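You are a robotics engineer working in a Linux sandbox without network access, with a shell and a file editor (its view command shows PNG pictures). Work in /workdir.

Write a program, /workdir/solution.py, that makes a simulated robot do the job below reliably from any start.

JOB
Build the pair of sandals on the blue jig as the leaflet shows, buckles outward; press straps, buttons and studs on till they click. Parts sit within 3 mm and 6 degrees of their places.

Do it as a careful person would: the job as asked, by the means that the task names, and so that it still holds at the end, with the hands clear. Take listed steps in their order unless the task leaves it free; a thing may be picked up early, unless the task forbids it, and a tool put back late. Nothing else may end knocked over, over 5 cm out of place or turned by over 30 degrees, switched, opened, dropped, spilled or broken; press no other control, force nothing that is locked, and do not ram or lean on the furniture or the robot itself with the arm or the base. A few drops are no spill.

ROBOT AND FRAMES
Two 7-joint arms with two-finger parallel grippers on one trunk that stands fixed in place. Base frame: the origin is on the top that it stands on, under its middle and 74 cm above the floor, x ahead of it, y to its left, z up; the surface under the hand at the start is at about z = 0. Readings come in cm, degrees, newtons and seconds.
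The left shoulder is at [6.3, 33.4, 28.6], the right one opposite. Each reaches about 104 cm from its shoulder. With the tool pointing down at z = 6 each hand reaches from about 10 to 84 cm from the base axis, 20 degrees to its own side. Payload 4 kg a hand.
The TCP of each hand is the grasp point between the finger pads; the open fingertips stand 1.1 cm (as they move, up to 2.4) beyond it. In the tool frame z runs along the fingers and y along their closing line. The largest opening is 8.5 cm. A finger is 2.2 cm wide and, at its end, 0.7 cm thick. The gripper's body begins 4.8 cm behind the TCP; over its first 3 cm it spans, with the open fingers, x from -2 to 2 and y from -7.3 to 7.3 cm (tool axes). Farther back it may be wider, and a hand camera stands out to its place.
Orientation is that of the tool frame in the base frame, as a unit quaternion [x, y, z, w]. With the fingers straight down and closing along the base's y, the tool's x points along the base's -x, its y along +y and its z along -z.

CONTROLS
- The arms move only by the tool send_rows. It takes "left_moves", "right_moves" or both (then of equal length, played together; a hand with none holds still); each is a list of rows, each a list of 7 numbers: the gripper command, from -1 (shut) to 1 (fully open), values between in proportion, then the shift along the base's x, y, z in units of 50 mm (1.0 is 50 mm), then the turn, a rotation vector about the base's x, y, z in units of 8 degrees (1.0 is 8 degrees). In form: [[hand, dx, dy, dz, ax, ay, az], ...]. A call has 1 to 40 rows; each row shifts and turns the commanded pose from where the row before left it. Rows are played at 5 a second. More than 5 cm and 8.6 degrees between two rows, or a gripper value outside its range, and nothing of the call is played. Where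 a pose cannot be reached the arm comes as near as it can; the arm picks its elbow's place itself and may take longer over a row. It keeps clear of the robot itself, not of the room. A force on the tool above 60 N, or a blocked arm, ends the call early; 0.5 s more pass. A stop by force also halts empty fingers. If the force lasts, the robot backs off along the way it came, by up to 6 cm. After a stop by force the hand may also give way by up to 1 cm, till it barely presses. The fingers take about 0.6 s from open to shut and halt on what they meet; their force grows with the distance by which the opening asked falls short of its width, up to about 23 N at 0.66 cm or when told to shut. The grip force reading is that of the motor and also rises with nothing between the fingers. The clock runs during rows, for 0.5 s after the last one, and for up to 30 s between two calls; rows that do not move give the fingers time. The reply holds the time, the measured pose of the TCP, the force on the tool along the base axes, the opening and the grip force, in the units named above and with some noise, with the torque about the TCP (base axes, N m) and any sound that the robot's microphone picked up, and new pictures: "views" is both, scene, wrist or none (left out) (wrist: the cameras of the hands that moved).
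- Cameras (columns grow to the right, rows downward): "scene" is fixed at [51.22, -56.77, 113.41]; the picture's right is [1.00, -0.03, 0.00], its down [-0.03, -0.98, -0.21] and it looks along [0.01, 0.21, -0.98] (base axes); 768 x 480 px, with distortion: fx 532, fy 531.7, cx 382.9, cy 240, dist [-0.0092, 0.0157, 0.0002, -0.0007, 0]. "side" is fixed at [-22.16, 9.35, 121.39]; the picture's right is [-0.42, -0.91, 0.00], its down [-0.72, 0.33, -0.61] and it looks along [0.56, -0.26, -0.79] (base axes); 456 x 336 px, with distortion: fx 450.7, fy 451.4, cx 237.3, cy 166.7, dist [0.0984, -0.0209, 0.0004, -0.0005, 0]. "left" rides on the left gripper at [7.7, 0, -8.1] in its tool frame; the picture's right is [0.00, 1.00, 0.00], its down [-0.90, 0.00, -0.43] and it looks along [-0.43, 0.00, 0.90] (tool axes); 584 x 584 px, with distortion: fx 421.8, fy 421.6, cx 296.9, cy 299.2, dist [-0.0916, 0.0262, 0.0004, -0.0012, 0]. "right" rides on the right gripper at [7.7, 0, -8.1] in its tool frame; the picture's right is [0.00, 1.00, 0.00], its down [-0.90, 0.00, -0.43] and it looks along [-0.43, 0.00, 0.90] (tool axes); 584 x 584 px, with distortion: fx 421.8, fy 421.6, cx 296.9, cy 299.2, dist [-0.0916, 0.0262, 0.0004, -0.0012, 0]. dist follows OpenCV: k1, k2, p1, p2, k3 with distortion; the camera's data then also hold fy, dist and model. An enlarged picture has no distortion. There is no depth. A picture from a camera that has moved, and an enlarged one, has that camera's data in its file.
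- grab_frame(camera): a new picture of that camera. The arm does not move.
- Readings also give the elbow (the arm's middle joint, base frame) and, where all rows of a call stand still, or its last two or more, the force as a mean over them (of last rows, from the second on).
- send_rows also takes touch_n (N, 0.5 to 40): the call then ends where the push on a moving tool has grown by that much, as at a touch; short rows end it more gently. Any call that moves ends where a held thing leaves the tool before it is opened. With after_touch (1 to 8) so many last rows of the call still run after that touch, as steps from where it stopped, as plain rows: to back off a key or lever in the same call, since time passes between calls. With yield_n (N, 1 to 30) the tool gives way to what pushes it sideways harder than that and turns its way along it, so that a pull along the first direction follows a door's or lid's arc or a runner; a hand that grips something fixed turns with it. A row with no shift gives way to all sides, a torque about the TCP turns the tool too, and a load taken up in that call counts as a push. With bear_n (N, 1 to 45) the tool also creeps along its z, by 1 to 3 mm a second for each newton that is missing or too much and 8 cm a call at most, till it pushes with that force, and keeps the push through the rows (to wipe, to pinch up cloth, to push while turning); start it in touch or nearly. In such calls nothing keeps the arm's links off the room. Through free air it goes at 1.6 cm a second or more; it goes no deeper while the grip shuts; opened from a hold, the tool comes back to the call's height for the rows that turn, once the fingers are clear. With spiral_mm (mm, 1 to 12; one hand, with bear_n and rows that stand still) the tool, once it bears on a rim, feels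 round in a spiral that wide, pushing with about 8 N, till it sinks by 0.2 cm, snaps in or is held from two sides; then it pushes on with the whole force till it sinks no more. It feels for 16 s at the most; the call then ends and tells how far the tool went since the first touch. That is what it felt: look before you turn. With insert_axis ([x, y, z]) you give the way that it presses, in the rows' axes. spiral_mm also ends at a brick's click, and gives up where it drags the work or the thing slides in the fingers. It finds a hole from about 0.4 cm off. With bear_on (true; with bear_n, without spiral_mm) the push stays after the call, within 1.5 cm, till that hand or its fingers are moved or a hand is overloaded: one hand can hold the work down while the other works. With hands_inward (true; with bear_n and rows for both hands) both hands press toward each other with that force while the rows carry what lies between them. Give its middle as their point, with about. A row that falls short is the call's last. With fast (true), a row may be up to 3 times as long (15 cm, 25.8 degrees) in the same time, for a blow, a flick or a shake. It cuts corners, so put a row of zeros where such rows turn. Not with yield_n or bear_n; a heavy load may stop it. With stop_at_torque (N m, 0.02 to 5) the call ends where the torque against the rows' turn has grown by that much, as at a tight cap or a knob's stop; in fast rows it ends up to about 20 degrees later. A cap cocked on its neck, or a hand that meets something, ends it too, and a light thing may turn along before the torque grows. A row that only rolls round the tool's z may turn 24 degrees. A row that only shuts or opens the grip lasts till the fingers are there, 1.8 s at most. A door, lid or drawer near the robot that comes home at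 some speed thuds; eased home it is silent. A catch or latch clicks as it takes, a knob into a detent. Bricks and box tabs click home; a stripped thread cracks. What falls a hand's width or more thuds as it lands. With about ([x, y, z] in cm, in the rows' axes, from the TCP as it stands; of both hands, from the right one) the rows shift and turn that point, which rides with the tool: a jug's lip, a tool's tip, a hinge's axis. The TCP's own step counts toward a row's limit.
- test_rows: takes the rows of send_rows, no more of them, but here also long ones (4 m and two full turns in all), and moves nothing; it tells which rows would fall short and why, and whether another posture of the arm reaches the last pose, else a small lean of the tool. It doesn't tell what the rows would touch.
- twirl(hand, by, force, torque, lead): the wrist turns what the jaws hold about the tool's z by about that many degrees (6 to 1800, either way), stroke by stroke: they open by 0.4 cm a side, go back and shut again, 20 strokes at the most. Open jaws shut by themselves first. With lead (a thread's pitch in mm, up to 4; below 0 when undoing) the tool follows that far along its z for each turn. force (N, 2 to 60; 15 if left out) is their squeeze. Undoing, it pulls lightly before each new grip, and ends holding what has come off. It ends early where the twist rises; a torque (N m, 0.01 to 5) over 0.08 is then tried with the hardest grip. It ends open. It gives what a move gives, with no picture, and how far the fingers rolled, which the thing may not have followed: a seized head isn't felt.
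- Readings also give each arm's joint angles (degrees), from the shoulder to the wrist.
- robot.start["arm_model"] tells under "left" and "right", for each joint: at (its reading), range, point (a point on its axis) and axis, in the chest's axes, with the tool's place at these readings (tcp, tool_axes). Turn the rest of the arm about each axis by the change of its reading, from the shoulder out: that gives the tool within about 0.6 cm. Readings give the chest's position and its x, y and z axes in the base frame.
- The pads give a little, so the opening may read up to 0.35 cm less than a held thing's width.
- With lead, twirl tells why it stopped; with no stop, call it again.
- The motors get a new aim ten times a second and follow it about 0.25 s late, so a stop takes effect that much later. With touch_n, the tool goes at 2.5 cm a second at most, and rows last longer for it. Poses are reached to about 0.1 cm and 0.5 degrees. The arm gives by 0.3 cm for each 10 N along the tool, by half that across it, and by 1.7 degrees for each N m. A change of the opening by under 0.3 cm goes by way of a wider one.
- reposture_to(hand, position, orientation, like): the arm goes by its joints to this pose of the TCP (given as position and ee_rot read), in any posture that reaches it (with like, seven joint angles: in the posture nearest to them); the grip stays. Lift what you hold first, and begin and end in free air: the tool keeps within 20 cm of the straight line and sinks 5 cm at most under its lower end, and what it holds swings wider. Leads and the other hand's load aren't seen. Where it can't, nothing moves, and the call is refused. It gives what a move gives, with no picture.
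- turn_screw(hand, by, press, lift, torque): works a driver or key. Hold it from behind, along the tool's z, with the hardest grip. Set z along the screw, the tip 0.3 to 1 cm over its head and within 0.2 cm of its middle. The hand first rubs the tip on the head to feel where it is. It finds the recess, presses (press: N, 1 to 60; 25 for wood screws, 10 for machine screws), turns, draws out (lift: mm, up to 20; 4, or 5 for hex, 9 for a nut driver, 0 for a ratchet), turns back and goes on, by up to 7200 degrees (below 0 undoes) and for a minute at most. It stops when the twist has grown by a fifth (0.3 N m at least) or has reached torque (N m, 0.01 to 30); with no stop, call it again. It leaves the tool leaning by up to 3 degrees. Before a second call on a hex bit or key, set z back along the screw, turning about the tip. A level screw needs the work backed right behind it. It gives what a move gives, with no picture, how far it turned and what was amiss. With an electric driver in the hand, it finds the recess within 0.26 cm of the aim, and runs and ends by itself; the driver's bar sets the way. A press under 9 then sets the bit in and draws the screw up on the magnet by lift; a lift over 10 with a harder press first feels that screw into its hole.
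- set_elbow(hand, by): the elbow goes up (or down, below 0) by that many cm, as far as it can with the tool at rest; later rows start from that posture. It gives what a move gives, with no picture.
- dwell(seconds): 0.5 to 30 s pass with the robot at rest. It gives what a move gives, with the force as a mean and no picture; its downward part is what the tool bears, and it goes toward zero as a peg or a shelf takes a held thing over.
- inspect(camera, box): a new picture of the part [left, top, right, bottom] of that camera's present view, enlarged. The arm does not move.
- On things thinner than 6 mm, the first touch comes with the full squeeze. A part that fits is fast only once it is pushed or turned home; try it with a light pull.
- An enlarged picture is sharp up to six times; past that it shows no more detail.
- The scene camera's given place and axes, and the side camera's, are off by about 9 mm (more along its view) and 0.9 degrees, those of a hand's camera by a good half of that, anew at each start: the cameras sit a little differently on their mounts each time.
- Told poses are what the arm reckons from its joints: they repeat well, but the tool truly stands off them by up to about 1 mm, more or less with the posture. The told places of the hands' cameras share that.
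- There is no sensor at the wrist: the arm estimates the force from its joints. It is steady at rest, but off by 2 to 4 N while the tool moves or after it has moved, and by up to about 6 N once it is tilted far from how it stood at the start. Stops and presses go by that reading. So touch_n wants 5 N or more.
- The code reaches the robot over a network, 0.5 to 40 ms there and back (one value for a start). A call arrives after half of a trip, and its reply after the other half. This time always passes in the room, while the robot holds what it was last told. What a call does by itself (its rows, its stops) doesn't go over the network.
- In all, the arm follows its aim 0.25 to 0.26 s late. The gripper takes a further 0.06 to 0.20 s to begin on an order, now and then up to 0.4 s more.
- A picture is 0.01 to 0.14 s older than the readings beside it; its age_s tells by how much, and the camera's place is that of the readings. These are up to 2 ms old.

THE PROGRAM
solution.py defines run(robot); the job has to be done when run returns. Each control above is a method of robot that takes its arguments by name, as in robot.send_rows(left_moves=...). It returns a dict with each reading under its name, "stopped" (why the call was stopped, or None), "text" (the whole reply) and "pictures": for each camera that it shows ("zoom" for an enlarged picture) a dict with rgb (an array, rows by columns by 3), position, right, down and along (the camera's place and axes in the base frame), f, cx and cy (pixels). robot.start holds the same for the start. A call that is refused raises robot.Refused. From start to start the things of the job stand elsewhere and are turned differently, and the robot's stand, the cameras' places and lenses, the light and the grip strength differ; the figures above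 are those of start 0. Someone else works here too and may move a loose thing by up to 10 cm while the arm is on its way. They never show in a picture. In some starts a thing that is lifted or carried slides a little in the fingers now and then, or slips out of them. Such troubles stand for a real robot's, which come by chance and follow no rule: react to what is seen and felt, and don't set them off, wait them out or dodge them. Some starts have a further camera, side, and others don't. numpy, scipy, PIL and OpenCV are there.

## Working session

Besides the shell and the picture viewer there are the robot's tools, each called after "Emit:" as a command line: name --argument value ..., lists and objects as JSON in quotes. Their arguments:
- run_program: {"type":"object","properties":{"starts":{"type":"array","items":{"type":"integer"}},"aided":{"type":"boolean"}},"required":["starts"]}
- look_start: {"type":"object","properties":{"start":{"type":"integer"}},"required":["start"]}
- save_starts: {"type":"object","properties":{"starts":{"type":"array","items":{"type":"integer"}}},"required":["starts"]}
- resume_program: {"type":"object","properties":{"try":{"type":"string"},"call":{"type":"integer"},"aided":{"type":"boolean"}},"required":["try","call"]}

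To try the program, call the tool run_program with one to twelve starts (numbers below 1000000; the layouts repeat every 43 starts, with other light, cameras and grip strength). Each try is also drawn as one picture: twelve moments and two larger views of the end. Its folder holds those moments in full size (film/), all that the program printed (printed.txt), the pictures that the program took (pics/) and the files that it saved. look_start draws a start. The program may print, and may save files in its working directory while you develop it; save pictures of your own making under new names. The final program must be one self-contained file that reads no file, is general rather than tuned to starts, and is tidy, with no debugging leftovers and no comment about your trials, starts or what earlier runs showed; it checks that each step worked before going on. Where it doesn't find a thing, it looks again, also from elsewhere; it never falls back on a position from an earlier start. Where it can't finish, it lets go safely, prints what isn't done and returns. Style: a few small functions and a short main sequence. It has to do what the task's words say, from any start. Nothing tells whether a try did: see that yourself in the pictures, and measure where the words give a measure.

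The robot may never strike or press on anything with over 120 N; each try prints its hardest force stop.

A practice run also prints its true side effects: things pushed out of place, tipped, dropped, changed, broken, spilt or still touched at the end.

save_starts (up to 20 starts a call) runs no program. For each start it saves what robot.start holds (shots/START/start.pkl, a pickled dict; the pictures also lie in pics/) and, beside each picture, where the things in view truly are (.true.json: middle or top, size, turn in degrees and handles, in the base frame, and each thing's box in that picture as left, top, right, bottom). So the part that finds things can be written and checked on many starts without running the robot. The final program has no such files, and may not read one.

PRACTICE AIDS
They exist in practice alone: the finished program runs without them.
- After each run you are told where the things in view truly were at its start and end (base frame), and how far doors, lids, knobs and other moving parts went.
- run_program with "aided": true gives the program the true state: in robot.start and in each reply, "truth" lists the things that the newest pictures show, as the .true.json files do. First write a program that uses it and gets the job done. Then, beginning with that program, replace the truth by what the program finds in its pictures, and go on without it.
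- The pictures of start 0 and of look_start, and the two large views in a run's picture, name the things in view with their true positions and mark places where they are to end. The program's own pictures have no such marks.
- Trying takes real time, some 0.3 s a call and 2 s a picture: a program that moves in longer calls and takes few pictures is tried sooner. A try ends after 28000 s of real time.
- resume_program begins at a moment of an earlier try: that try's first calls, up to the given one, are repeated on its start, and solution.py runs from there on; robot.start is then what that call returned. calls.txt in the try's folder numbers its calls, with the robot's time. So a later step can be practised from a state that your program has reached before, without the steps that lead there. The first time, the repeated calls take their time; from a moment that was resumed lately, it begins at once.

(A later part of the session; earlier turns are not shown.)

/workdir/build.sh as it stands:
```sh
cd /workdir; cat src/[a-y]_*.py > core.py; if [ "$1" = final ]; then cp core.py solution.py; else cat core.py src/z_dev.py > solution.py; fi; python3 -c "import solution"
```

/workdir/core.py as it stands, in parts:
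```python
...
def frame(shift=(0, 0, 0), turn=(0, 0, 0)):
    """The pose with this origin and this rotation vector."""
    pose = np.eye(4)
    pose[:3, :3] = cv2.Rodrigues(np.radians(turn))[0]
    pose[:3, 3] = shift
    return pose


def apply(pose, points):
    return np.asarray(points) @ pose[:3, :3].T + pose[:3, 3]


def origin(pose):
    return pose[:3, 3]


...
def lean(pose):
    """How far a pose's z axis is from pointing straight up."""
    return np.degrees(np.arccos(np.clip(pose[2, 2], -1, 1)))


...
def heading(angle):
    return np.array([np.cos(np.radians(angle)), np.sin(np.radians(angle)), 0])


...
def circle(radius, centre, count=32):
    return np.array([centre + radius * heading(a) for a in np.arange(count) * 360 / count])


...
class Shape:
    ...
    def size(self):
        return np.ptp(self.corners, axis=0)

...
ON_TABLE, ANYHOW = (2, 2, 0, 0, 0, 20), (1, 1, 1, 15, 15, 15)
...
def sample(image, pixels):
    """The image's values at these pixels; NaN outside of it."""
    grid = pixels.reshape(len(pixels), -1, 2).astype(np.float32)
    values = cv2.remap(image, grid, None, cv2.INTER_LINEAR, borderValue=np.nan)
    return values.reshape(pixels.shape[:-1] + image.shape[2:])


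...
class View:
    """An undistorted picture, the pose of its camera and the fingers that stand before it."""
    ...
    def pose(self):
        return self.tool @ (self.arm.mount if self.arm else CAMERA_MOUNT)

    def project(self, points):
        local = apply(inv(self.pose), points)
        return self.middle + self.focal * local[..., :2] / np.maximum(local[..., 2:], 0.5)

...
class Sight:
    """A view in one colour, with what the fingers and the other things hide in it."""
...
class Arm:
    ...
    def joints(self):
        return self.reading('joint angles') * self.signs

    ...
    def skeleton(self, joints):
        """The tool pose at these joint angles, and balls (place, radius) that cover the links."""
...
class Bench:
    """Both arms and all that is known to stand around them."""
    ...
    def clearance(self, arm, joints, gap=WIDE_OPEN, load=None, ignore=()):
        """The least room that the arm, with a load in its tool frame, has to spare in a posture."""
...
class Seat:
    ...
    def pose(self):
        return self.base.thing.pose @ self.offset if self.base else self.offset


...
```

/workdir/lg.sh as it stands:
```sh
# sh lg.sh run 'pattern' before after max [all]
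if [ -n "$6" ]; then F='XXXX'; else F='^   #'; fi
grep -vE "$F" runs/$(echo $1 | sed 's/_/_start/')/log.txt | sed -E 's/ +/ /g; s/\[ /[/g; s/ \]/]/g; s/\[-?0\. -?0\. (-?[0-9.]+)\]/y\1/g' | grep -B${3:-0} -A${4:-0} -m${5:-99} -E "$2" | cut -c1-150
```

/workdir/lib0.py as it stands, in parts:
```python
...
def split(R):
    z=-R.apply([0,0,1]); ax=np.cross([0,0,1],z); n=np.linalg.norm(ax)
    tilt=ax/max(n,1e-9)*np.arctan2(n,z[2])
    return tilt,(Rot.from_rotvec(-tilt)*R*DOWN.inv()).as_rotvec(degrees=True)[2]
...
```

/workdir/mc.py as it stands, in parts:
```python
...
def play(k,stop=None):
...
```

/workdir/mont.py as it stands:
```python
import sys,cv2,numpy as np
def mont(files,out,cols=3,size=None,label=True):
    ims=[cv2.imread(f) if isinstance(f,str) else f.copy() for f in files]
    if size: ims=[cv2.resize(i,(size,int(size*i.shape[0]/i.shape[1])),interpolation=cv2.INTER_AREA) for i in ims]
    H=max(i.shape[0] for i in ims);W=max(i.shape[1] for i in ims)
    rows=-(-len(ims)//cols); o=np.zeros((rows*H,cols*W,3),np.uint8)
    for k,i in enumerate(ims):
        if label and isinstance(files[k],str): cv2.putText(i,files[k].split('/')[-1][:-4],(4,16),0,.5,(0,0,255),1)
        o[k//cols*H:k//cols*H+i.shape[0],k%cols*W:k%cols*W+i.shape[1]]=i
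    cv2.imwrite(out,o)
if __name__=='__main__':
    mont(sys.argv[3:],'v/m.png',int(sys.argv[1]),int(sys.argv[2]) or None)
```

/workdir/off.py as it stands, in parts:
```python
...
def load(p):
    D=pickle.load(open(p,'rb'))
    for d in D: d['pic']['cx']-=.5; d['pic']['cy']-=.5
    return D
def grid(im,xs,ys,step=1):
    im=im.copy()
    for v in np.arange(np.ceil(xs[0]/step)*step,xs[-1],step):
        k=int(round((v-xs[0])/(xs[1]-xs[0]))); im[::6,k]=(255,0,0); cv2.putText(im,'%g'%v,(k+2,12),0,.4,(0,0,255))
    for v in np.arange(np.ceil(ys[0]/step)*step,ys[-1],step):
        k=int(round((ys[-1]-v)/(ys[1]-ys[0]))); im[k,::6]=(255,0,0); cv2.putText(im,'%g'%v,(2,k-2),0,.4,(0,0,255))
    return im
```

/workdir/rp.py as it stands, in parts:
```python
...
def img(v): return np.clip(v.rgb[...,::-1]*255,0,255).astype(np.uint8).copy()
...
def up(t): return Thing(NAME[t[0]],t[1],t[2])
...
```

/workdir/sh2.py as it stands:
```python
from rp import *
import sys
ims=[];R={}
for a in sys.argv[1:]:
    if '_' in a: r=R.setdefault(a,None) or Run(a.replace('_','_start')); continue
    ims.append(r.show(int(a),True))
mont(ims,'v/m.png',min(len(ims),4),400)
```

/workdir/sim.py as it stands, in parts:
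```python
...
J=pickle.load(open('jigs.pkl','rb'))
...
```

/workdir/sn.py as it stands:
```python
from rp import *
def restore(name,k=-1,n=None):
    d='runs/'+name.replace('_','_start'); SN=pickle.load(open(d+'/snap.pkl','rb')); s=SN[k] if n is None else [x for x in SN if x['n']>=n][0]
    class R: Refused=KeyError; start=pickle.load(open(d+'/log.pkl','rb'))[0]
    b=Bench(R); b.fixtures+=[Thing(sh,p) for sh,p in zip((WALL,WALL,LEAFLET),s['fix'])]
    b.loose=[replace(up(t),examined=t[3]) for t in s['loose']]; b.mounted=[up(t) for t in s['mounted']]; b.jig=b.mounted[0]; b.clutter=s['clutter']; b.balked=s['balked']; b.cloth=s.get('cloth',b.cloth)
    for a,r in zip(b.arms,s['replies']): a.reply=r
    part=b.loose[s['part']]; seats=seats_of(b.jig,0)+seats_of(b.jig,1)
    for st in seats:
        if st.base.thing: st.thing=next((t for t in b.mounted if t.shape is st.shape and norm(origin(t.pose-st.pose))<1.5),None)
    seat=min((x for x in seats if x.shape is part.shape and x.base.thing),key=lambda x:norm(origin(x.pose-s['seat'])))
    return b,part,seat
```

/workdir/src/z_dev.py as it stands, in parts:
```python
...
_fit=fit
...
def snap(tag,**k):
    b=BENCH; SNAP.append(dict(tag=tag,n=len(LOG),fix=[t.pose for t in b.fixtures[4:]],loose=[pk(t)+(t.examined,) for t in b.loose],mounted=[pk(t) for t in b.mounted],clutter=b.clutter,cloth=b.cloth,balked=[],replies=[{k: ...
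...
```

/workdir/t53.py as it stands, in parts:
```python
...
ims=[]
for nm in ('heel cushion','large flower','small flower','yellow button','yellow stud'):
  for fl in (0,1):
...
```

View /workdir/v/m.png

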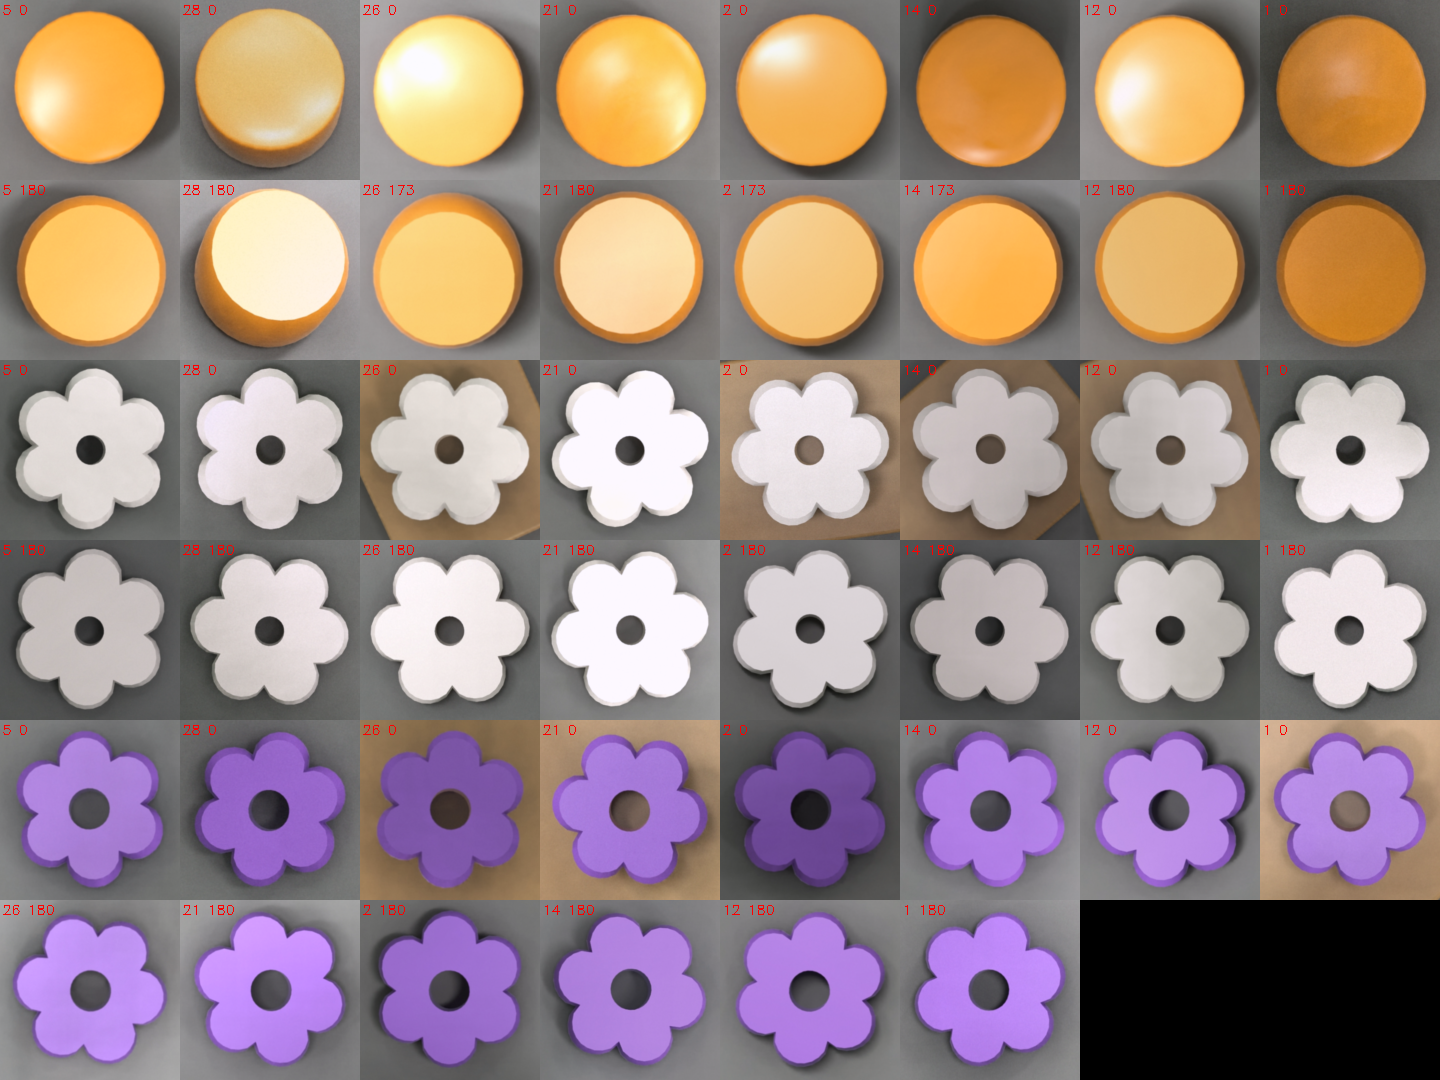

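```bash
cd /workdir && cat > t54.py <<'EOF'
from rp import *
import matplotlib; matplotlib.use('Agg'); import matplotlib.pyplot as plt
D=pickle.load(open('top.pkl','rb'))
names=('heel cushion','large flower','small flower','yellow button','yellow stud')
fig,ax=plt.subplots(2,5,figsize=(18,7))
for s,n,t,tilt,v in D:
    t=up(t)
    if tilt is None or 20<tilt<160: continue
    sh=t.shape; R=sh.size[0]/2; rs=np.arange(0.1,R+.25,0.01)
    top=sh.size[2] if lean(t.pose)<90 else 0
    pts=np.array([[r*heading(a)+top*Z for r in rs] for a in range(0,360,60)])
    P=np.log(sample(v.rgb,v.project(apply(t.pose,pts)))+.05)
    G=norm(gaussian_filter1d(P,1,axis=1,order=1),axis=2)
    k=names.index(sh.name); c='r' if tilt>90 else 'b'
    ax[0,k].plot(rs,np.median(G,0),c,lw=.6); ax[1,k].plot(rs,np.median(P[...,1]-P[:,np.searchsorted(rs,.72*R),1][:,None],0),c,lw=.6)
    if k<3: ax[0,k].set_xlim(R-.4,R+.2); ax[1,k].set_xlim(R-.4,R+.2); ax[1,k].set_ylim(-1,.3)
    ax[0,k].set_title(sh.name+' R=%.2f'%R); ax[1,k].grid(True)
plt.tight_layout(); plt.savefig('v/m.png',dpi=80)
EOF
python3 t54.py
```

```text
Traceback (most recent call last):
  File "/workdir/t54.py", line 2, in <module>
    import matplotlib; matplotlib.use('Agg'); import matplotlib.pyplot as plt
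    ^^^^^^^^^^^^^^^^^
ModuleNotFoundError: No module named 'matplotlib'
```

```bash
cd /workdir && cat > t54.py <<'EOF'
from rp import *
D=pickle.load(open('top.pkl','rb'))
names=('heel cushion','large flower','small flower','yellow button','yellow stud')
W=300; ims=[np.full((W,W,3),255,np.uint8) for _ in range(10)]
def plot(im,x,y,xl,yl,c):
    p=np.c_[(x-xl[0])/(xl[1]-xl[0])*W,W-(np.nan_to_num(y)-yl[0])/(yl[1]-yl[0])*W]
    cv2.polylines(im,[(p*8).astype(np.int32)],False,c,1,cv2.LINE_AA,3)
    for t in np.arange(np.ceil(xl[0]*10)/10,xl[1],.1 if xl[1]-xl[0]<.7 else .2):
        u=int((t-xl[0])/(xl[1]-xl[0])*W); cv2.line(im,(u,W-8),(u,W),(0,0,0)); cv2.putText(im,'%.1f'%t,(u-10,W-12),0,.35,(0,0,0))
for s,n,t,tilt,v in D:
    t=up(t)
    if tilt is None or 20<tilt<160: continue
    sh=t.shape; R=sh.size[0]/2; rs=np.arange(0.1,R+.25,0.01)
    top=sh.size[2] if lean(t.pose)<90 else 0
    pts=np.array([[r*heading(a)+top*Z for r in rs] for a in range(0,360,60)])
    P=np.log(sample(v.rgb,v.project(apply(t.pose,pts)))+.05)
    G=norm(gaussian_filter1d(P,1,axis=1,order=1),axis=2)
    k=names.index(sh.name); c=(0,0,255) if tilt>90 else (255,0,0); xl=(R-.35,R+.15) if k<3 else (.1,R+.2)
    plot(ims[k],rs,np.median(G,0),xl,(-.02,.4),c); plot(ims[5+k],rs,np.median(P[...,1]-P[:,np.searchsorted(rs,.72*R),1][:,None],0),xl,(-1.2,.3),c)
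mont(ims,'v/m.png',5,W)
EOF
python3 t54.py
```

```text
(no output)
```

View /workdir/v/m.png

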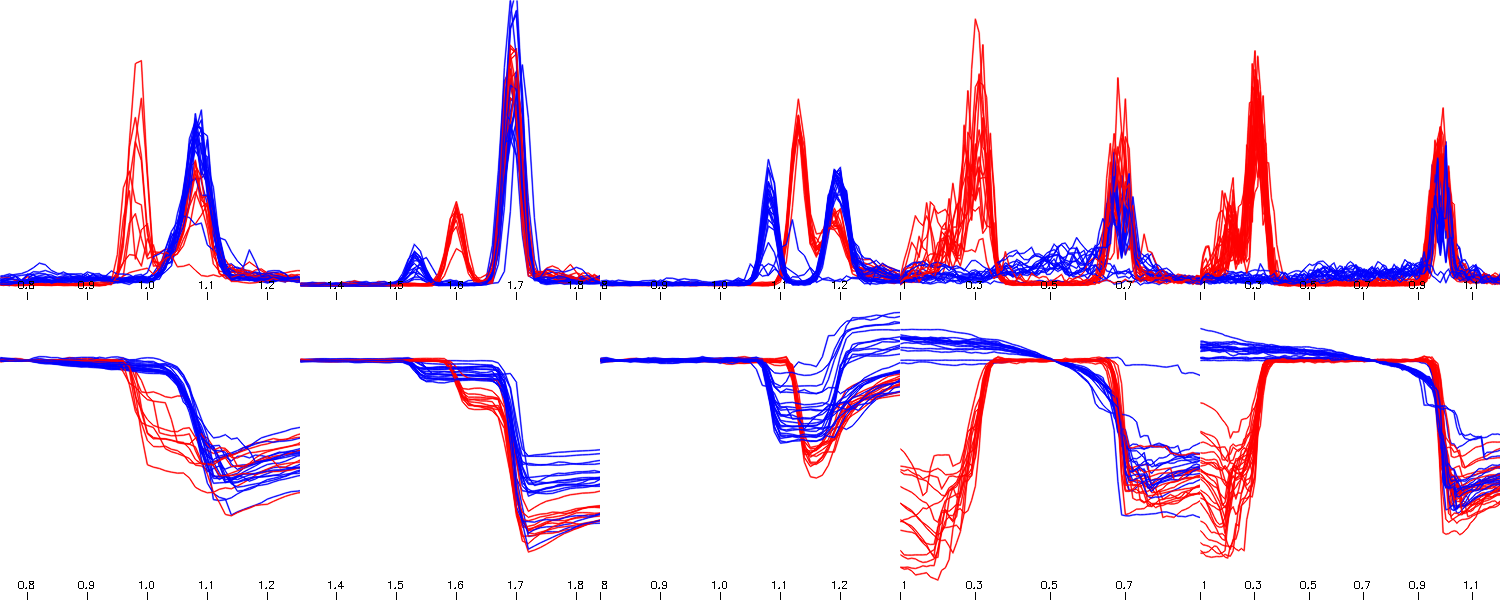

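```bash
cd /workdir && cat > t55.py <<'EOF'
from rp import *
D=pickle.load(open('top.pkl','rb'))
MARK={'heel cushion':0.98,'large flower':1.6,'small flower':1.13,'yellow button':.3,'yellow stud':.3}
def stat(v,t,q):
    sh=t.shape
    rays=np.array([heading(a) for a in range(0,360,60)])
    mids=np.mgrid[-.12:.121:.015,-.12:.121:.015,0:1].reshape(3,-1,1).transpose(1,2,0)+sh.size[2]*Z*(lean(t.pose)<90)
    a,b=(np.log(sample(v.rgb,v.project(apply(t.pose,mids+(MARK[sh.name]+w)*rays)))+.05) for w in (-.02,.02))
    return np.sort(norm(a-b,axis=2),axis=1)[:,q].max()
R={}
for s,n,t,tilt,v in D:
    t=up(t)
    if tilt is None or 20<tilt<160: continue
    for fl in (0,1):
        u=t if not fl else S._fit(replace(t,pose=t.pose@frame(t.shape.size[2]*Z,180*X)),[Sight(v,t.shape.colour)],ON_TABLE,.3)
        R.setdefault((t.shape.name,tilt>90),[]).append([stat(v,u,q) for q in (0,1,2)])
    v.channels={}
for k in sorted(R):
    a=np.array(R[k]); print(k,len(a),*[np.sort(a[:,q])[:3] if k[1] else np.sort(a[:,q])[-3:] for q in range(3)])
EOF
python3 t55.py; for s in 2 12; do sh lg.sh 017_$s 'no longer' 3 0 3; done
```

```text
('heel cushion', False) 36 [0.08 0.09 0.1 ] [0.14 0.14 0.16] [0.23 0.27 0.31]
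('heel cushion', True) 18 [0.22 0.22 0.23] [0.24 0.27 0.34] [0.32 0.35 0.49]
('large flower', False) 36 [0.04 0.04 0.04] [0.1  0.14 0.17] [0.3  0.31 0.31]
('large flower', True) 22 [0.01 0.01 0.14] [0.02 0.02 0.18] [0.19 0.19 0.21]
('small flower', False) 48 [0.19 0.2  0.2 ] [0.39 0.45 0.46] [0.57 0.57 0.57]
('small flower', True) 24 [0.32 0.32 0.33] [0.37 0.37 0.47] [0.61 0.62 0.62]
('yellow button', False) 32 [0.11 0.13 0.13] [0.15 0.15 0.16] [0.16 0.16 0.17]
('yellow button', True) 30 [0.41 0.42 0.43] [0.55 0.58 0.61] [0.76 0.76 0.78]
('yellow stud', False) 36 [0.08 0.09 0.09] [0.09 0.09 0.09] [0.1  0.1  0.11]
('yellow stud', True) 50 [0.3  0.32 0.38] [0.55 0.58 0.59] [0.71 0.72 0.76]
TOP #188 large flower 180 180
PLAN large flower [40.45 -55.98 0.5] [180. 0. 18.7] 0.95 right tilt 58 cost 1737 346 RELAY [42.35 -64.29 1.51] [67. 57.9 -49.8] cpu 2.9
 fit #191 pick_up large flower y0. y-0. 0.00
Setback: the large flower is no longer where it was
--
TOP #726 yellow stud 180 180
PLAN yellow stud [47.81 -58.98 1.49] [180. 0. 17.1] 1.0 right tilt 40 cost 1508 586 RELAY [42.23 -50.96 0.99] [-77.4 -44.3 -8.9] cpu 2.5
 fit #729 pick_up yellow stud [0.42 -0.41 0.] y-1.5 0.45
Setback: the yellow stud is no longer where it was
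--
TOP #738 yellow stud 180 180
PLAN yellow stud [47.82 -59.01 1.56] [180. 0. 14.5] 1.0 right tilt 40 cost 1650 583 RELAY [50.86 -63.93 0.99] [80.7 -14.8 -12.6] cpu 2.6
 fit #741 pick_up yellow stud [0.23 0.71 0.] y1.8 0.05
Setback: the yellow stud is no longer where it was
TOP #337 yellow button 180 180
PLAN yellow button [44.42 -68.27 1.53] [180. 0. 39.] 1.0 right tilt 40 cost 1508 727 RELAY [39.33 -59.41 0.69] [-72.4 -58.8 -45.2] cpu 4.1
 fit #340 pick_up yellow button [0.64 -0.35 0.] y-17.8 0.44
Setback: the yellow button is no longer where it was
--
TOP #349 yellow button 180 180
PLAN yellow button [44.44 -68.31 1.48] [-180. -0. 18.8] 1.0 right tilt 40 cost 1552 731 RELAY [51.91 -69.01 0.69] [-72.4 58.8 -44.8] cpu 3.2
 fit #352 pick_up yellow button [-0.57 -0.32 0.] y-4.1 0.41
Setback: the yellow button is no longer where it was
--
TOP #361 yellow button 180 180
PLAN yellow button [44.43 -68.29 1.46] [180. 0. 19.5] 1.0 right tilt 40 cost 1855 747 RELAY [39.33 -59.41 0.69] [72.4 58.8 134.8] cpu 4.7
 fit #364 pick_up yellow button [-0.57 0.37 0.] y-7.6 0.40
Setback: the yellow button is no longer where it was
```

```bash
cd /workdir && sh lg.sh 017_2 'TOP #188' 0 75 1 all | tail -62 | grep -v 'see #' | cut -c1-140 | head -42; echo; sh lg.sh 017_5 'stud slipped' 14 0 1 all
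```

```text
 #203 t451 repo r p[38.82 -74.02 14.39] F[-0. 1. 0.] gap 8.53 [-73 63 -2 54 -35 100 137] 
 #205 t454 repo r p[46.04 -67.12 9.13] F[-0. 2. 0.] gap 8.53 [-48 53 1 68 -15 77 145] 
TOP #206 large flower 180 180
PLAN large flower [45.69 -61.87 0.5] [-180. -0. 16.5] 0.93 right tilt 40 cost 1634 442 RELAY [52.01 -54.82 1.52] [-72.4 -58.8 -45.2] cpu 3.1
 #207 t463 repo r p[51.27 -56.05 13.09] F[-2. -0. 1.] gap 8.53 [-8 53 1 71 31 84 44] 
 #208 t468 send r p[46.19 -61.32 4.42] F[-2. -0. -0.] gap 4.32 
 fit #209 pick_up large flower [0.11 -0.04 0.] y0.6 0.81
 #210 t470 send r p[46.29 -61.25 2.64] F[-1. -2. 1.] gap 4.32 
 #211 t471 send r p[46.3 -61.26 2.36] F[-0. -2. 2.] gap 4.32 
 #212 t472 send r p[46.3 -61.26 2.36] F[-1. -1. 1.] gap 4.32 
 #213 t473 send r p[46.36 -61.2 2.45] F[0. -1. 3.] gap 3.20 
 load #214 y0. y-0. 0.86
 #215 t475 send r p[51.17 -56.03 13.08] F[-1. -1. 0.] gap 3.20 
 #216 t480 send r p[43.13 -70.11 12.46] F[1. 1. -1.] gap 3.20 
 #217 t482 repo r p[43.22 -70.08 12.45] F[-0. 2. -1.] gap 3.20 [-69 66 -2 57 -42 99 138] 
 load #218 y0. y-0. 0.53
 #219 t490 send r p[50.99 -56.56 3.29] F[0. 1. 0.] gap 3.20 
 #220 t493 send r p[51. -56.56 2.09] F[-0. 2. 1.] gap 3.20 TOUCH
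 #221 t494 send r p[51.07 -56.6 2.1] F[-1. 2. -1.] gap 4.28 
 #222 t497 send r p[43.2 -70.05 12.37] F[-1. 1. 0.] gap 4.28 
 #223 t499 send r p[43.22 -70.05 12.42] F[-1. 0. 1.] gap 8.48 
 #224 t500 repo r p[45.37 -67.02 13.88] F[-2. -0. 1.] gap 8.48 [-64 58 -1 67 -40 90 137] 
 #226 t504 repo r p[58.07 -49.43 18.7] F[-2. 0. 0.] gap 8.48 [-9 49 0 57 15 90 94] 
 #228 t509 repo r p[51.59 -56.27 34.14] F[-1. 1. 0.] gap 8.48 [-35 28 -1 64 -12 89 95] 
 #230 t512 repo r p[60.03 -50.27 19.01] F[-2. 0. 0.] gap 8.48 [-10 52 0 50 16 94 96] 
 #232 t515 repo r p[49.57 -66.19 16.79] F[-1. 1. -0.] gap 8.48 [-56 51 -1 65 -33 85 60] 
 #234 t520 repo r p[61.11 -53.55 15.61] F[-1. 0. -1.] gap 8.48 [-40 50 -1 70 -39 73 50] 
 #236 t524 repo r p[69.32 -37.13 18.39] F[-1. 0. -0.] gap 8.48 [4 61 2 31 14 98 58] 
 #238 t527 repo r p[38.46 -29.93 15.62] F[-1. 0. -1.] gap 8.48 [2 42 -3 89 0 88 109] 
 #240 t530 repo r p[25.47 -23.73 18.] F[-2. 1. -1.] gap 8.48 [46 9 -3 129 19 58 86] 
 #242 t534 repo r p[32.71 -28.46 34.14] F[-1. 0. 0.] gap 8.48 [-12 7 4 100 -21 94 43] 
 #244 t536 repo r p[47.99 -12.71 32.82] F[1. 1. -1.] gap 8.48 [0 19 -1 93 -40 74 36] 
 #246 t538 repo r p[58.69 -26.5 36.51] F[-2. 0. -1.] gap 8.48 [-10 14 -1 90 -34 58 51] 
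 #248 t540 repo r p[69.54 -39.54 36.56] Fy-0. gap 8.48 [-14 23 0 77 -21 50 54] 
 #250 t542 repo r p[52.08 -51.51 37.99] F[-2. 0. -1.] gap 8.48 [-22 7 2 92 -3 56 58] 
 #252 t544 repo r p[41.31 -33.67 39.26] F[-2. 1. -0.] gap 8.48 [-2 2 -9 89 9 85 24] 
 #254 t548 repo r p[55.88 -24.88 19.25] F[-1. -0. 1.] gap 8.48 [22 32 -1 90 25 61 27] 
 #256 t551 repo r p[62.97 -37.89 19.05] F[-1. 0. -1.] gap 8.48 [-13 55 -1 45 -13 97 10] 
 #258 t557 repo r p[51.76 -14.06 19.15] Fy1. gap 8.48 [13 43 -2 68 -12 86 15] 
 #260 t560 repo r p[44.77 -4.69 19.53] F[-1. -0. -0.] gap 8.48 [43 38 -1 77 14 79 41] 
 #262 t567 repo r p[50.49 -47.02 18.4] F[-1. 0. -1.] gap 8.48 [0 21 2 116 45 36 0] 
 #264 t571 repo r p[53.9 -62.26 19.49] Fy1. gap 8.48 [-39 48 0 57 -14 87 -49] 

 #510 t1183 repo r p[32.71 12.8 13.16] F[1. -0. 0.] gap 8.52 [81 38 0 106 62 45 55] 
 #511 t1188 send r p[40.01 13.41 4.46] F[-1. 1. 1.] gap 2.88 
 fit #512 pick_up yellow stud [-0.62 0.06 0.] y-10.1 0.56
 #513 t1190 send r p[39.46 13.18 2.65] Fy1. gap 2.88 
 #514 t1191 send r p[39.45 13.21 2.5] F[0. 1. 3.] gap 2.88 
 #515 t1192 send r p[39.44 13.2 2.51] F[0. 1. 1.] gap 2.88 
 #516 t1194 send r p[39.43 13.22 2.55] F[-0. 1. 1.] gap 2.00 
 load #517 [-0.14 -0.04 -0.] y-0.2 0.81
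 #518 t1196 send r p[32.72 12.74 13.14] F[1. 0. 1.] gap 2.00 
 #519 t1199 send r p[28.42 9.19 34.9] F[1. 1. 1.] gap 2.00 
 #520 t1200 repo r p[28.42 9.21 34.86] Fy1. gap 2.00 [80 19 -1 84 31 77 56] 
 #521 t1205 send r p[48.65 -21.76 31.6] F[0. 1. 2.] gap 0.00 heard: thud, thud, thud, thud stopped in row 22 (right hand): the held thing left the too
 #522 t1206 send r p[48.64 -21.71 31.65] F[0. 1. 2.] gap 8.48 
 #523 t1207 send r p[48.64 -21.71 31.65] F[0. 1. 2.] gap 8.48 
Setback: the yellow stud slipped out of the fingers
```

```bash
cd /workdir && cat > t56.py <<'EOF'
import re,glob,numpy as np,sys
from collections import Counter
H=[];out=[]; per={}
for d in sorted(glob.glob('runs/01[3-9]_*')):
    try: L=open(d+'/log.txt').read().split('\n')
    except: continue
    cur=None; n=0; k=0
    for l in L:
        if l.startswith('PLAN'):
            if cur and cur['z']: H.append((max(cur['z']),cur['t'][-1]-cur['t'][0]))
            cur=dict(name=re.match(r'PLAN ([a-z ]+)',l)[1],z=[],t=[],held=False,drop=False); n+=1
        if not cur: continue
        if l.startswith('  load'): cur['held']=True
        if l.startswith('! DROP'): cur['drop']=True
        m=re.match(r'   #(\d+) t(\d+) (\w+) . p\[(.*?)\].*gap ([\d.]+)',l)
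        if m and cur['held']:
            p=np.array(m[4].split(),float); cur['z'].append(p[2]); cur['t'].append(int(m[2]))
            if 'left the too' in l and not cur['drop']:
                out.append('%s %s c%d t+%d z%.0f th%d'%(d[5:].replace('start',''),''.join(w[:3] for w in cur['name'].split()),len(cur['z']),cur['t'][-1]-cur['t'][0],p[2],l.count('thud'))); k+=1
            if float(m[5])>8 or float(m[5])<.1: cur['held']=False
    if k: per[d[5:].replace('start','')]=(k,n)
print('; '.join(out)); print(per)
H=np.array(H); print(len(H),np.percentile(H[:,0],[10,25,50,75,90,97]),np.percentile(H[:,1],[10,50,90]))
EOF
python3 t56.py; python3 sh2.py 017_2 214 218 225 227
```

```text
015_0 heecus c2 t+4 z14 th0; 015_7 lefsol c1 t+0 z13 th0; 015_7 leffoo c1 t+0 z13 th0; 015_7 lefmidstr c1 t+0 z17 th0; 016_15 larflo c1 t+0 z13 th1; 016_16 grebut c39 t+56 z11 th1; 016_2 lefheestr c1 t+0 z15 th0; 016_2 rigtoestr c1 t+0 z15 th0; 016_2 larflo c2 t+4 z14 th1; 016_2 larflo c1 t+0 z12 th0; 016_20 lefmidstr c6 t+12 z10 th1; 016_20 lefmidstr c1 t+0 z13 th0; 016_23 rigsol c2 t+3 z13 th0; 016_23 rigfoo c2 t+4 z13 th1; 016_23 smaflo c4 t+9 z17 th1; 016_24 lefmidstr c1 t+0 z5 th0; 016_26 lefsol c2 t+4 z13 th0; 016_26 smaflo c2 t+4 z13 th1; 017_2 larflo c4 t+10 z12 th1; 017_21 larflo c4 t+6 z13 th1; 017_21 yelbut c1 t+0 z13 th0; 017_26 yelbut c2 t+4 z10 th0; 017_5 heecus c6 t+22 z3 th0; 017_5 larflo c4 t+8 z32 th1; 017_5 yelstu c4 t+9 z32 th4
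{'015_0': (1, 4), '015_7': (3, 12), '016_15': (1, 49), '016_16': (1, 39), '016_2': (4, 27), '016_20': (2, 43), '016_23': (3, 34), '016_24': (1, 38), '016_26': (2, 32), '017_2': (1, 22), '017_21': (2, 27), '017_26': (1, 27), '017_5': (3, 20)}
541 [12.95 13.1  13.46 15.33 54.72 54.77] [ 4. 18. 27.]
```

View /workdir/v/m.png

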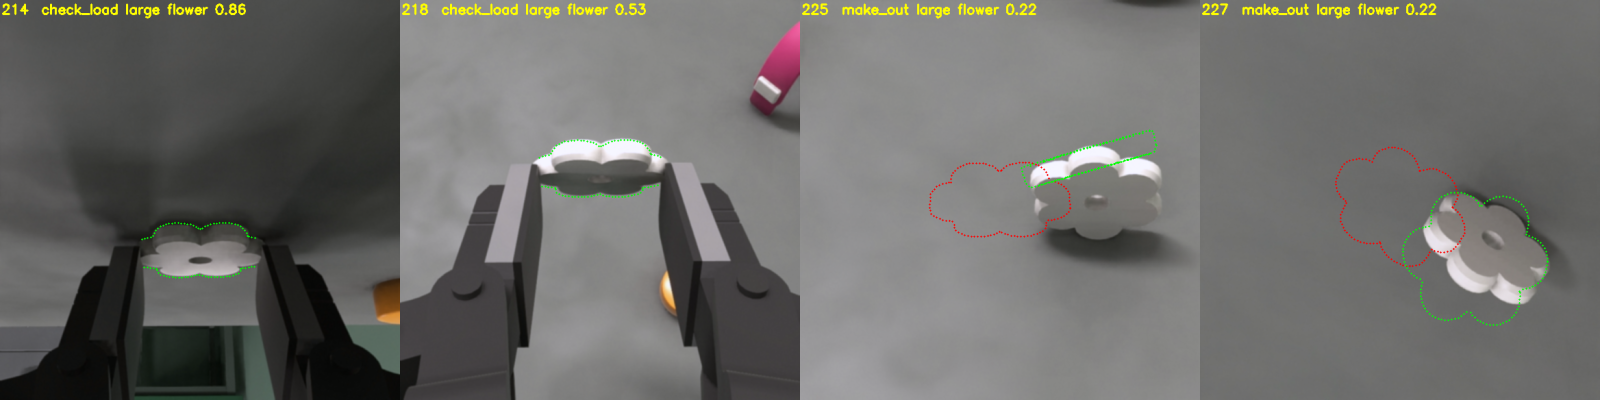

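```bash
cd /workdir && sh lg.sh 017_2 'flower slipped' 7 0 1 all; cat > t57.py <<'EOF'
from sn import *
ims=[]
for s in (2,5,26,21):
    b,part,seat=None,None,None
    SN=pickle.load(open('runs/017_start%d/snap.pkl'%s,'rb'))[0]; st=pickle.load(open('runs/017_start%d/log.pkl'%s,'rb'))[0]
    v=View(st['pictures']['scene']); im=img(v); J=SN['mounted'][0][1]
    for u in v.project(SN['clutter'][::3]): cv2.circle(im,tuple(u.astype(int).tolist()),0,(0,0,255),-1)
    cv2.polylines(im,[v.project(apply(J,[[-38,-34,0],[38,-34,0],[38,24,0],[-38,24,0]])).astype(np.int32)],True,(0,255,255))
    if s==2: cv2.circle(im,tuple(v.project(np.array([36.2,-66.7,0])).astype(int).tolist()),4,(255,0,255),-1)
    print(s,[apply(inv(J),[6,y,0]).round() for y in (33,-33)])
    ims.append(im)
cv2.imwrite('v/m.png',np.vstack([np.hstack(ims[:2]),np.hstack(ims[2:])]))
EOF
python3 t57.py
```

```text
 load #145 [-0.05 -0. -0.] y-1.3 0.69
 #146 t326 send r p[81.84 -38.46 12.86] F[-1. -0. 0.] gap 3.20 
 #147 t332 send r p[49. -67.84 15.35] F[1. 0. -1.] gap 3.16 
 #148 t333 repo r p[49.06 -67.83 15.52] F[2. 0. -1.] gap 3.16 [-38 49 0 60 2 83 118] 
 #149 t336 send r p[33.37 -74.3 11.63] Fy1. gap 0.00 heard: thud stopped in row 12 (right hand): the held thing left the tool; the commanded pose is n
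 #150 t338 send r p[33.48 -74.25 11.65] F[-1. 1. 0.] gap 8.53 heard: thud, thud
 #151 t339 send r p[33.48 -74.25 11.65] F[-1. 1. 0.] gap 8.53 
Setback: the large flower slipped out of the fingers
2 [array([-77.,   9.,  -0.]), array([-30., -37.,  -0.])]
5 [array([-61.,  10.,   0.]), array([-15., -37.,   0.])]
26 [array([-36., -27.,  -0.]), array([ 30., -27.,  -0.])]
21 [array([-65., -27.,   0.]), array([  1., -27.,   0.])]
```

View /workdir/v/m.png

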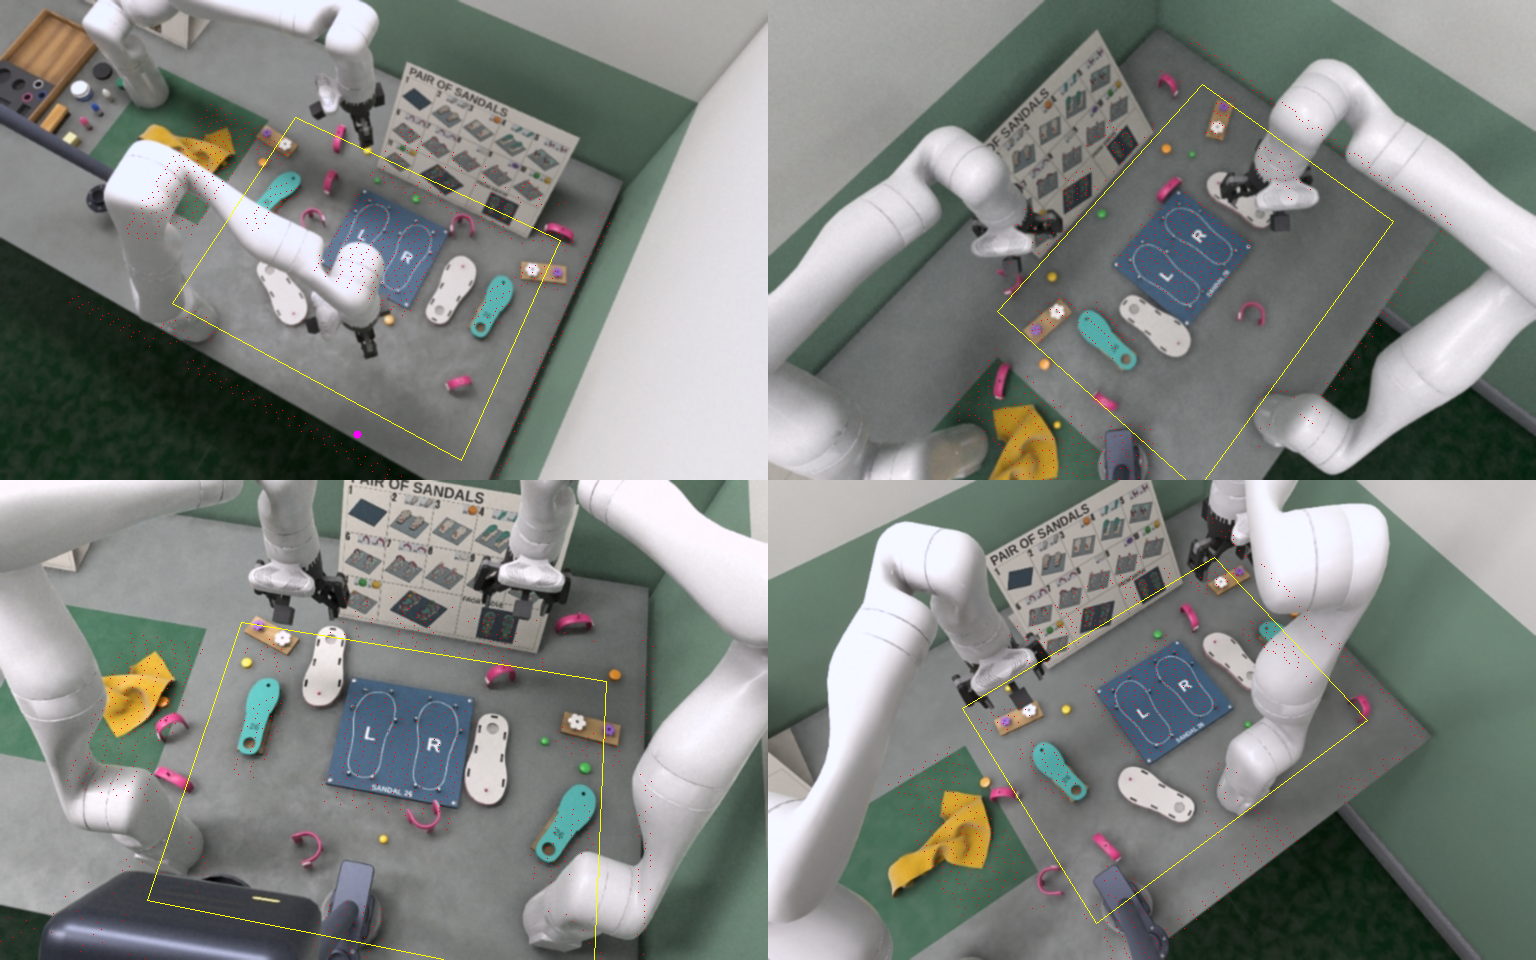

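```bash
cd /workdir && sh build.sh && cat > t58.py <<'EOF'
from mc import *
import copy
C=[]
_r=Bench.route
def route(b,arm,goal):
    if arm.load:
        c=copy.copy(b); c.loose=[replace(t) for t in b.loose]; c.mounted=list(b.mounted); c.robot=None
        c.arms=[copy.copy(a) for a in b.arms]
        for a in c.arms: a.reply={k:v for k,v in a.reply.items() if k!='pictures'}; a.robot=None; a.lens=None
        C.append((c,b.arms.index(arm),goal))
    return _r(b,arm,goal)
Bench.route=route
for k in range(int(sys.argv[1]),int(sys.argv[2])): play(k)
pickle.dump(C,open('routes%s.pkl'%sys.argv[1],'wb'))
EOF
(python3 t58.py 0 15 > o1.txt 2>&1 &) ; python3 t58.py 15 30 > o2.txt 2>&1; sleep 20; cat o1.txt o2.txt | cut -c1-250
cat > t59.py <<'EOF'
from mc import *
C=pickle.load(open('routes0.pkl','rb'))+pickle.load(open('routes15.pkl','rb')); H=[]; t=time.time(); shown=0
for i,(b,k,goal) in enumerate(C):
    a=b.arms[k]
    try: stops=b.route(a,goal)
    except Setback: print(i,'none'); continue
    way=np.vstack([np.linspace(p,q,12) for p,q in zip([a.joints]+stops,stops)])
    P=np.array([origin(a.skeleton(q)[0]) for q in way]); J=apply(inv(b.jig.pose),P)
    H.append((P[:,2].max(),J[:,1].min(),norm(np.diff(P,axis=0),axis=1).sum(),min(J[0,1],J[-1,1])))
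    if len(sys.argv)>1 and P[:,2].max()>25 and shown<int(sys.argv[1]):
        shown+=1; d=np.linspace(a.joints,goal,7)
        print(i,a.load.shape.name[:9],a.joints.round().astype(int),goal.round().astype(int),'z',np.array([a.skeleton(q)[0][2,3] for q in d]).round().astype(int),np.array([b.clearance(a,q,a.gap,a.load) for q in d]).round(1),round(P[:,2].max()))
H=np.array(H); print(len(H),'z>20',(H[:,0]>20).mean().round(3),'z>30',(H[:,0]>30).mean().round(3),'y<-34',(H[:,1]<-34).mean().round(3),(H[:,3]<-34).mean().round(3),'len',np.percentile(H[:,2],[50,90]),time.time()-t)
EOF
python3 t59.py 14
```

```text
9 43s rigmidstr R:r t0 c7+5,12s
28 23s rigtoestr R:r t58 c1979+84,R:r t30 c157+220; grebut neither,FAIL [  8. -44.]Traceback (most recent call last):
  File "/workdir/t59.py", line 2, in <module>
    C=pickle.load(open('routes0.pkl','rb'))+pickle.load(open('routes15.pkl','rb')); H=[]; t=time.time(); shown=0
                  ~~~~^^^^^^^^^^^^^^^^^^^^
FileNotFoundError: [Errno 2] No such file or directory: 'routes0.pkl'
```

```bash
cd /workdir && while pgrep -f t58.py >/dev/null; do sleep 3; done; cat o1.txt | cut -c1-200; python3 t59.py 14
```

```text
9 43s rigmidstr R:r t0 c7+5,12s
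163 right toe [  3  61   0  37  25  64 -58] [  49   29    0  102   30   66 -132] z [18 17 17 17 17 17 18] [ 4.7  0.9  1.8  4.9 10.2  8.  10.1] 26
196 left sole [-76  41   0  84 -23  60 -68] [-67  70   0  21 -19  97 -68] z [13 13 14 14 14 13 13] [ 2.  -0.  -1.2 -1.4  0.2  2.5  5. ] 40
229 right toe [ 8 62  0 31 -2 67  5] [ 53  37   0  82  17  46 -47] z [18 18 18 18 18 18 18] [ 4.5  1.6  0.4  0.8  1.8  5.4 14.3] 27
497 right hee [-90  29   0 119   8  72   7] [ -6  34   0 106  -4  80  -4] z [15 15 15 15 15 15 15] [0.8 0.8 3.1 7.8 7.7 7.2 7.2] 57
523 right toe [   5   60    0   39  -17   55 -145] [ 80  40   0  81 -35  57 -84] z [18 17 17 17 17 17 18] [ 5.7  2.3 -0.9 -1.4  0.4  9.1  3.1] 27
640 z>20 0.017 z>30 0.003 y<-34 0.0 0.0 len [26.93 45.85] 16.930335521697998
```

```bash
cd /workdir && sh lg.sh 017_1 'missed the yellow button' 12 0 2 all | cut -c1-120; sh lg.sh 017_14 'missed the heel' 11 0 2 all | cut -c1-120; sh lg.sh 017_1 'missed the small' 11 0 1 all | cut -c1-120
```

```text
SIDE yellow button 90 91
PLAN yellow button [51.29 -65.87 0.62] [-89.4 23.5 -49.] 1.0 right tilt 45 cost 274 397 RELAY [43.91 16.16 0.] y90. cpu 
 #422 t958 repo r p[56.01 -56.43 13.61] F[-0. -1. -2.] gap 8.53 [-3 53 2 72 41 78 20] 
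 #423 t963 send r p[52.35 -63.97 5.03] F[1. -0. -2.] gap 2.27 
 fit #424 pick_up yellow button [0.02 -0. 0.33] [-0.1 -0.1 0.] 1.00
 #425 t965 send r p[52.48 -63.99 3.01] F[0. -1. -2.] gap 2.27 
 #426 t966 send r p[52.5 -63.99 2.96] Fy3. gap 2.27 
 #427 t967 send r p[52.5 -63.99 2.97] F[1. -1. -2.] gap 2.27 
 #428 t968 send r p[52.49 -63.99 2.96] F[1. -1. -3.] gap 0.00 
 #429 t970 send r p[52.5 -63.99 2.97] F[1. -1. -3.] gap 2.27 
 #430 t972 send r p[55.94 -56.43 13.56] Fy-3. gap 2.27 
 #431 t974 send r p[55.94 -56.43 13.54] F[0. -1. -2.] gap 8.53 
Setback: the fingers missed the yellow button
--
SIDE yellow button 90 89
PLAN yellow button [37.34 -60.19 0.56] [-91.1 -8. -90.2] 1.0 right tilt 45 cost 254 419 RELAY [43.91 16.16 0.] y0. cpu 2
 #457 t1034 repo r p[39.21 -60.97 13.64] F[0. 1. -3.] gap 8.47 [-35 60 0 56 8 108 42] 
 #458 t1038 send r p[39.15 -60.92 5.] F[1. 0. -2.] gap 2.33 
 fit #459 pick_up yellow button [-0.05 -0.01 0.15] [-0. 0.1 0.] 1.00
 #460 t1040 send r p[39.31 -60.92 3.] F[0. 1. -3.] gap 2.33 
 #461 t1042 send r p[39.34 -60.94 2.96] F[-0. 1. 1.] gap 2.27 
 #462 t1042 send r p[39.34 -60.92 2.97] F[-0. 1. -1.] gap 2.27 
 #463 t1044 send r p[39.34 -60.93 2.97] F[0. 1. -2.] gap 0.00 
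 #464 t1045 send r p[39.34 -60.93 2.97] Fy-2. gap 2.27 
 #465 t1047 send r p[39.15 -60.91 13.69] F[1. 2. -2.] gap 2.27 
 #466 t1048 send r p[39.15 -60.91 13.66] F[1. 2. -4.] gap 8.53 
Setback: the fingers missed the yellow button
 #97 t232 repo l p[59.66 37.57 13.38] F[-1. -2. 2.] gap 8.51 [-22 57 0 60 -31 90 -45] 
 #98 t237 send l p[57.69 30.32 4.48] F[-3. -1. 1.] gap 3.14 
 fit #99 pick_up heel cushion [-0.17 0.28 -0.] y-1.6 1.00
 #100 t240 send l p[57.62 30.06 2.65] F[-1. -1. -0.] gap 3.14 
 #101 t241 send l p[57.6 30.05 2.45] F[-2. -1. 4.] gap 3.17 
 #102 t242 send l p[57.59 30.05 2.46] F[-2. -2. 3.] gap 3.14 
 #103 t243 send l p[57.6 30.08 2.52] F[-2. -1. 3.] gap 2.21 
 load #104 y0. y0. 0.31
 #105 t244 send l p[57.64 29.99 2.46] F[-1. -0. 4.] gap 3.17 
 #106 t246 send l p[59.64 37.5 13.39] F[-2. -1. 1.] gap 3.17 
 #107 t248 send l p[59.64 37.49 13.37] F[-3. -1. 1.] gap 8.51 
Setback: the fingers missed the heel cushion
--
 #136 t323 repo r p[38.67 26.94 13.83] F[0. 1. -0.] gap 8.51 [72 43 -1 97 91 27 99] 
 #137 t328 send r p[45.55 31.73 5.96] F[-1. 1. -1.] gap 3.17 
 fit #138 pick_up heel cushion [-0.09 -0.04 -0.47] y-0. 1.00
 #139 t331 send r p[46.54 32.94 3.24] F[-1. 1. 0.] gap 3.17 
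 #140 t332 send r p[46.51 32.97 3.2] F[-3. -1. 4.] gap 3.17 
 #141 t333 send r p[46.52 32.89 3.24] F[-2. 0. 1.] gap 3.17 
 #142 t334 send r p[46.52 32.89 3.21] F[-2. -0. -0.] gap 2.11 
 load #143 y0. y0. 0.28
 #144 t336 send r p[46.52 32.9 3.23] F[-2. -0. -0.] gap 3.14 
 #145 t338 send r p[38.7 26.91 13.84] Fy-1. gap 3.14 
 #146 t339 send r p[38.71 26.92 13.84] Fy-1. gap 8.51 
Setback: the fingers missed the heel cushion
PLAN small flower [38.17 -60.54 1.02] [-90. 29.9 -49.] 0.97 right tilt 55 cost 608 479 RELAY [51.86 -74.4 0.] y-45. cpu 
 #228 t510 repo r p[40.09 -60.27 13.73] F[0. -2. -3.] gap 8.53 [-18 59 2 67 29 101 -113] 
 #229 t514 send r p[40.1 -60.31 6.08] F[0. -2. -3.] gap 3.25 
 fit #230 pick_up small flower [0.02 -0.01 0.03] [0.2 0.3 0.] 0.94
 #231 t517 send r p[40.18 -60.21 3.1] F[-0. -2. -2.] gap 3.25 
 #232 t518 send r p[40.19 -60.24 3.06] F[2. -2. 1.] gap 3.25 
 #233 t519 send r p[40.13 -60.2 3.09] F[0. -1. -1.] gap 3.25 
 #234 t520 send r p[40.13 -60.19 3.08] F[-0. -1. -3.] gap 0.00 
 #235 t521 send r p[40.13 -60.2 3.09] F[-0. -2. -2.] gap 3.20 
 #236 t523 send r p[40.11 -60.23 13.8] F[-2. -2. -4.] gap 3.20 
 #237 t524 send r p[40.09 -60.21 13.76] F[-1. -2. -3.] gap 8.53 
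Setback: the fingers missed the small flower
```

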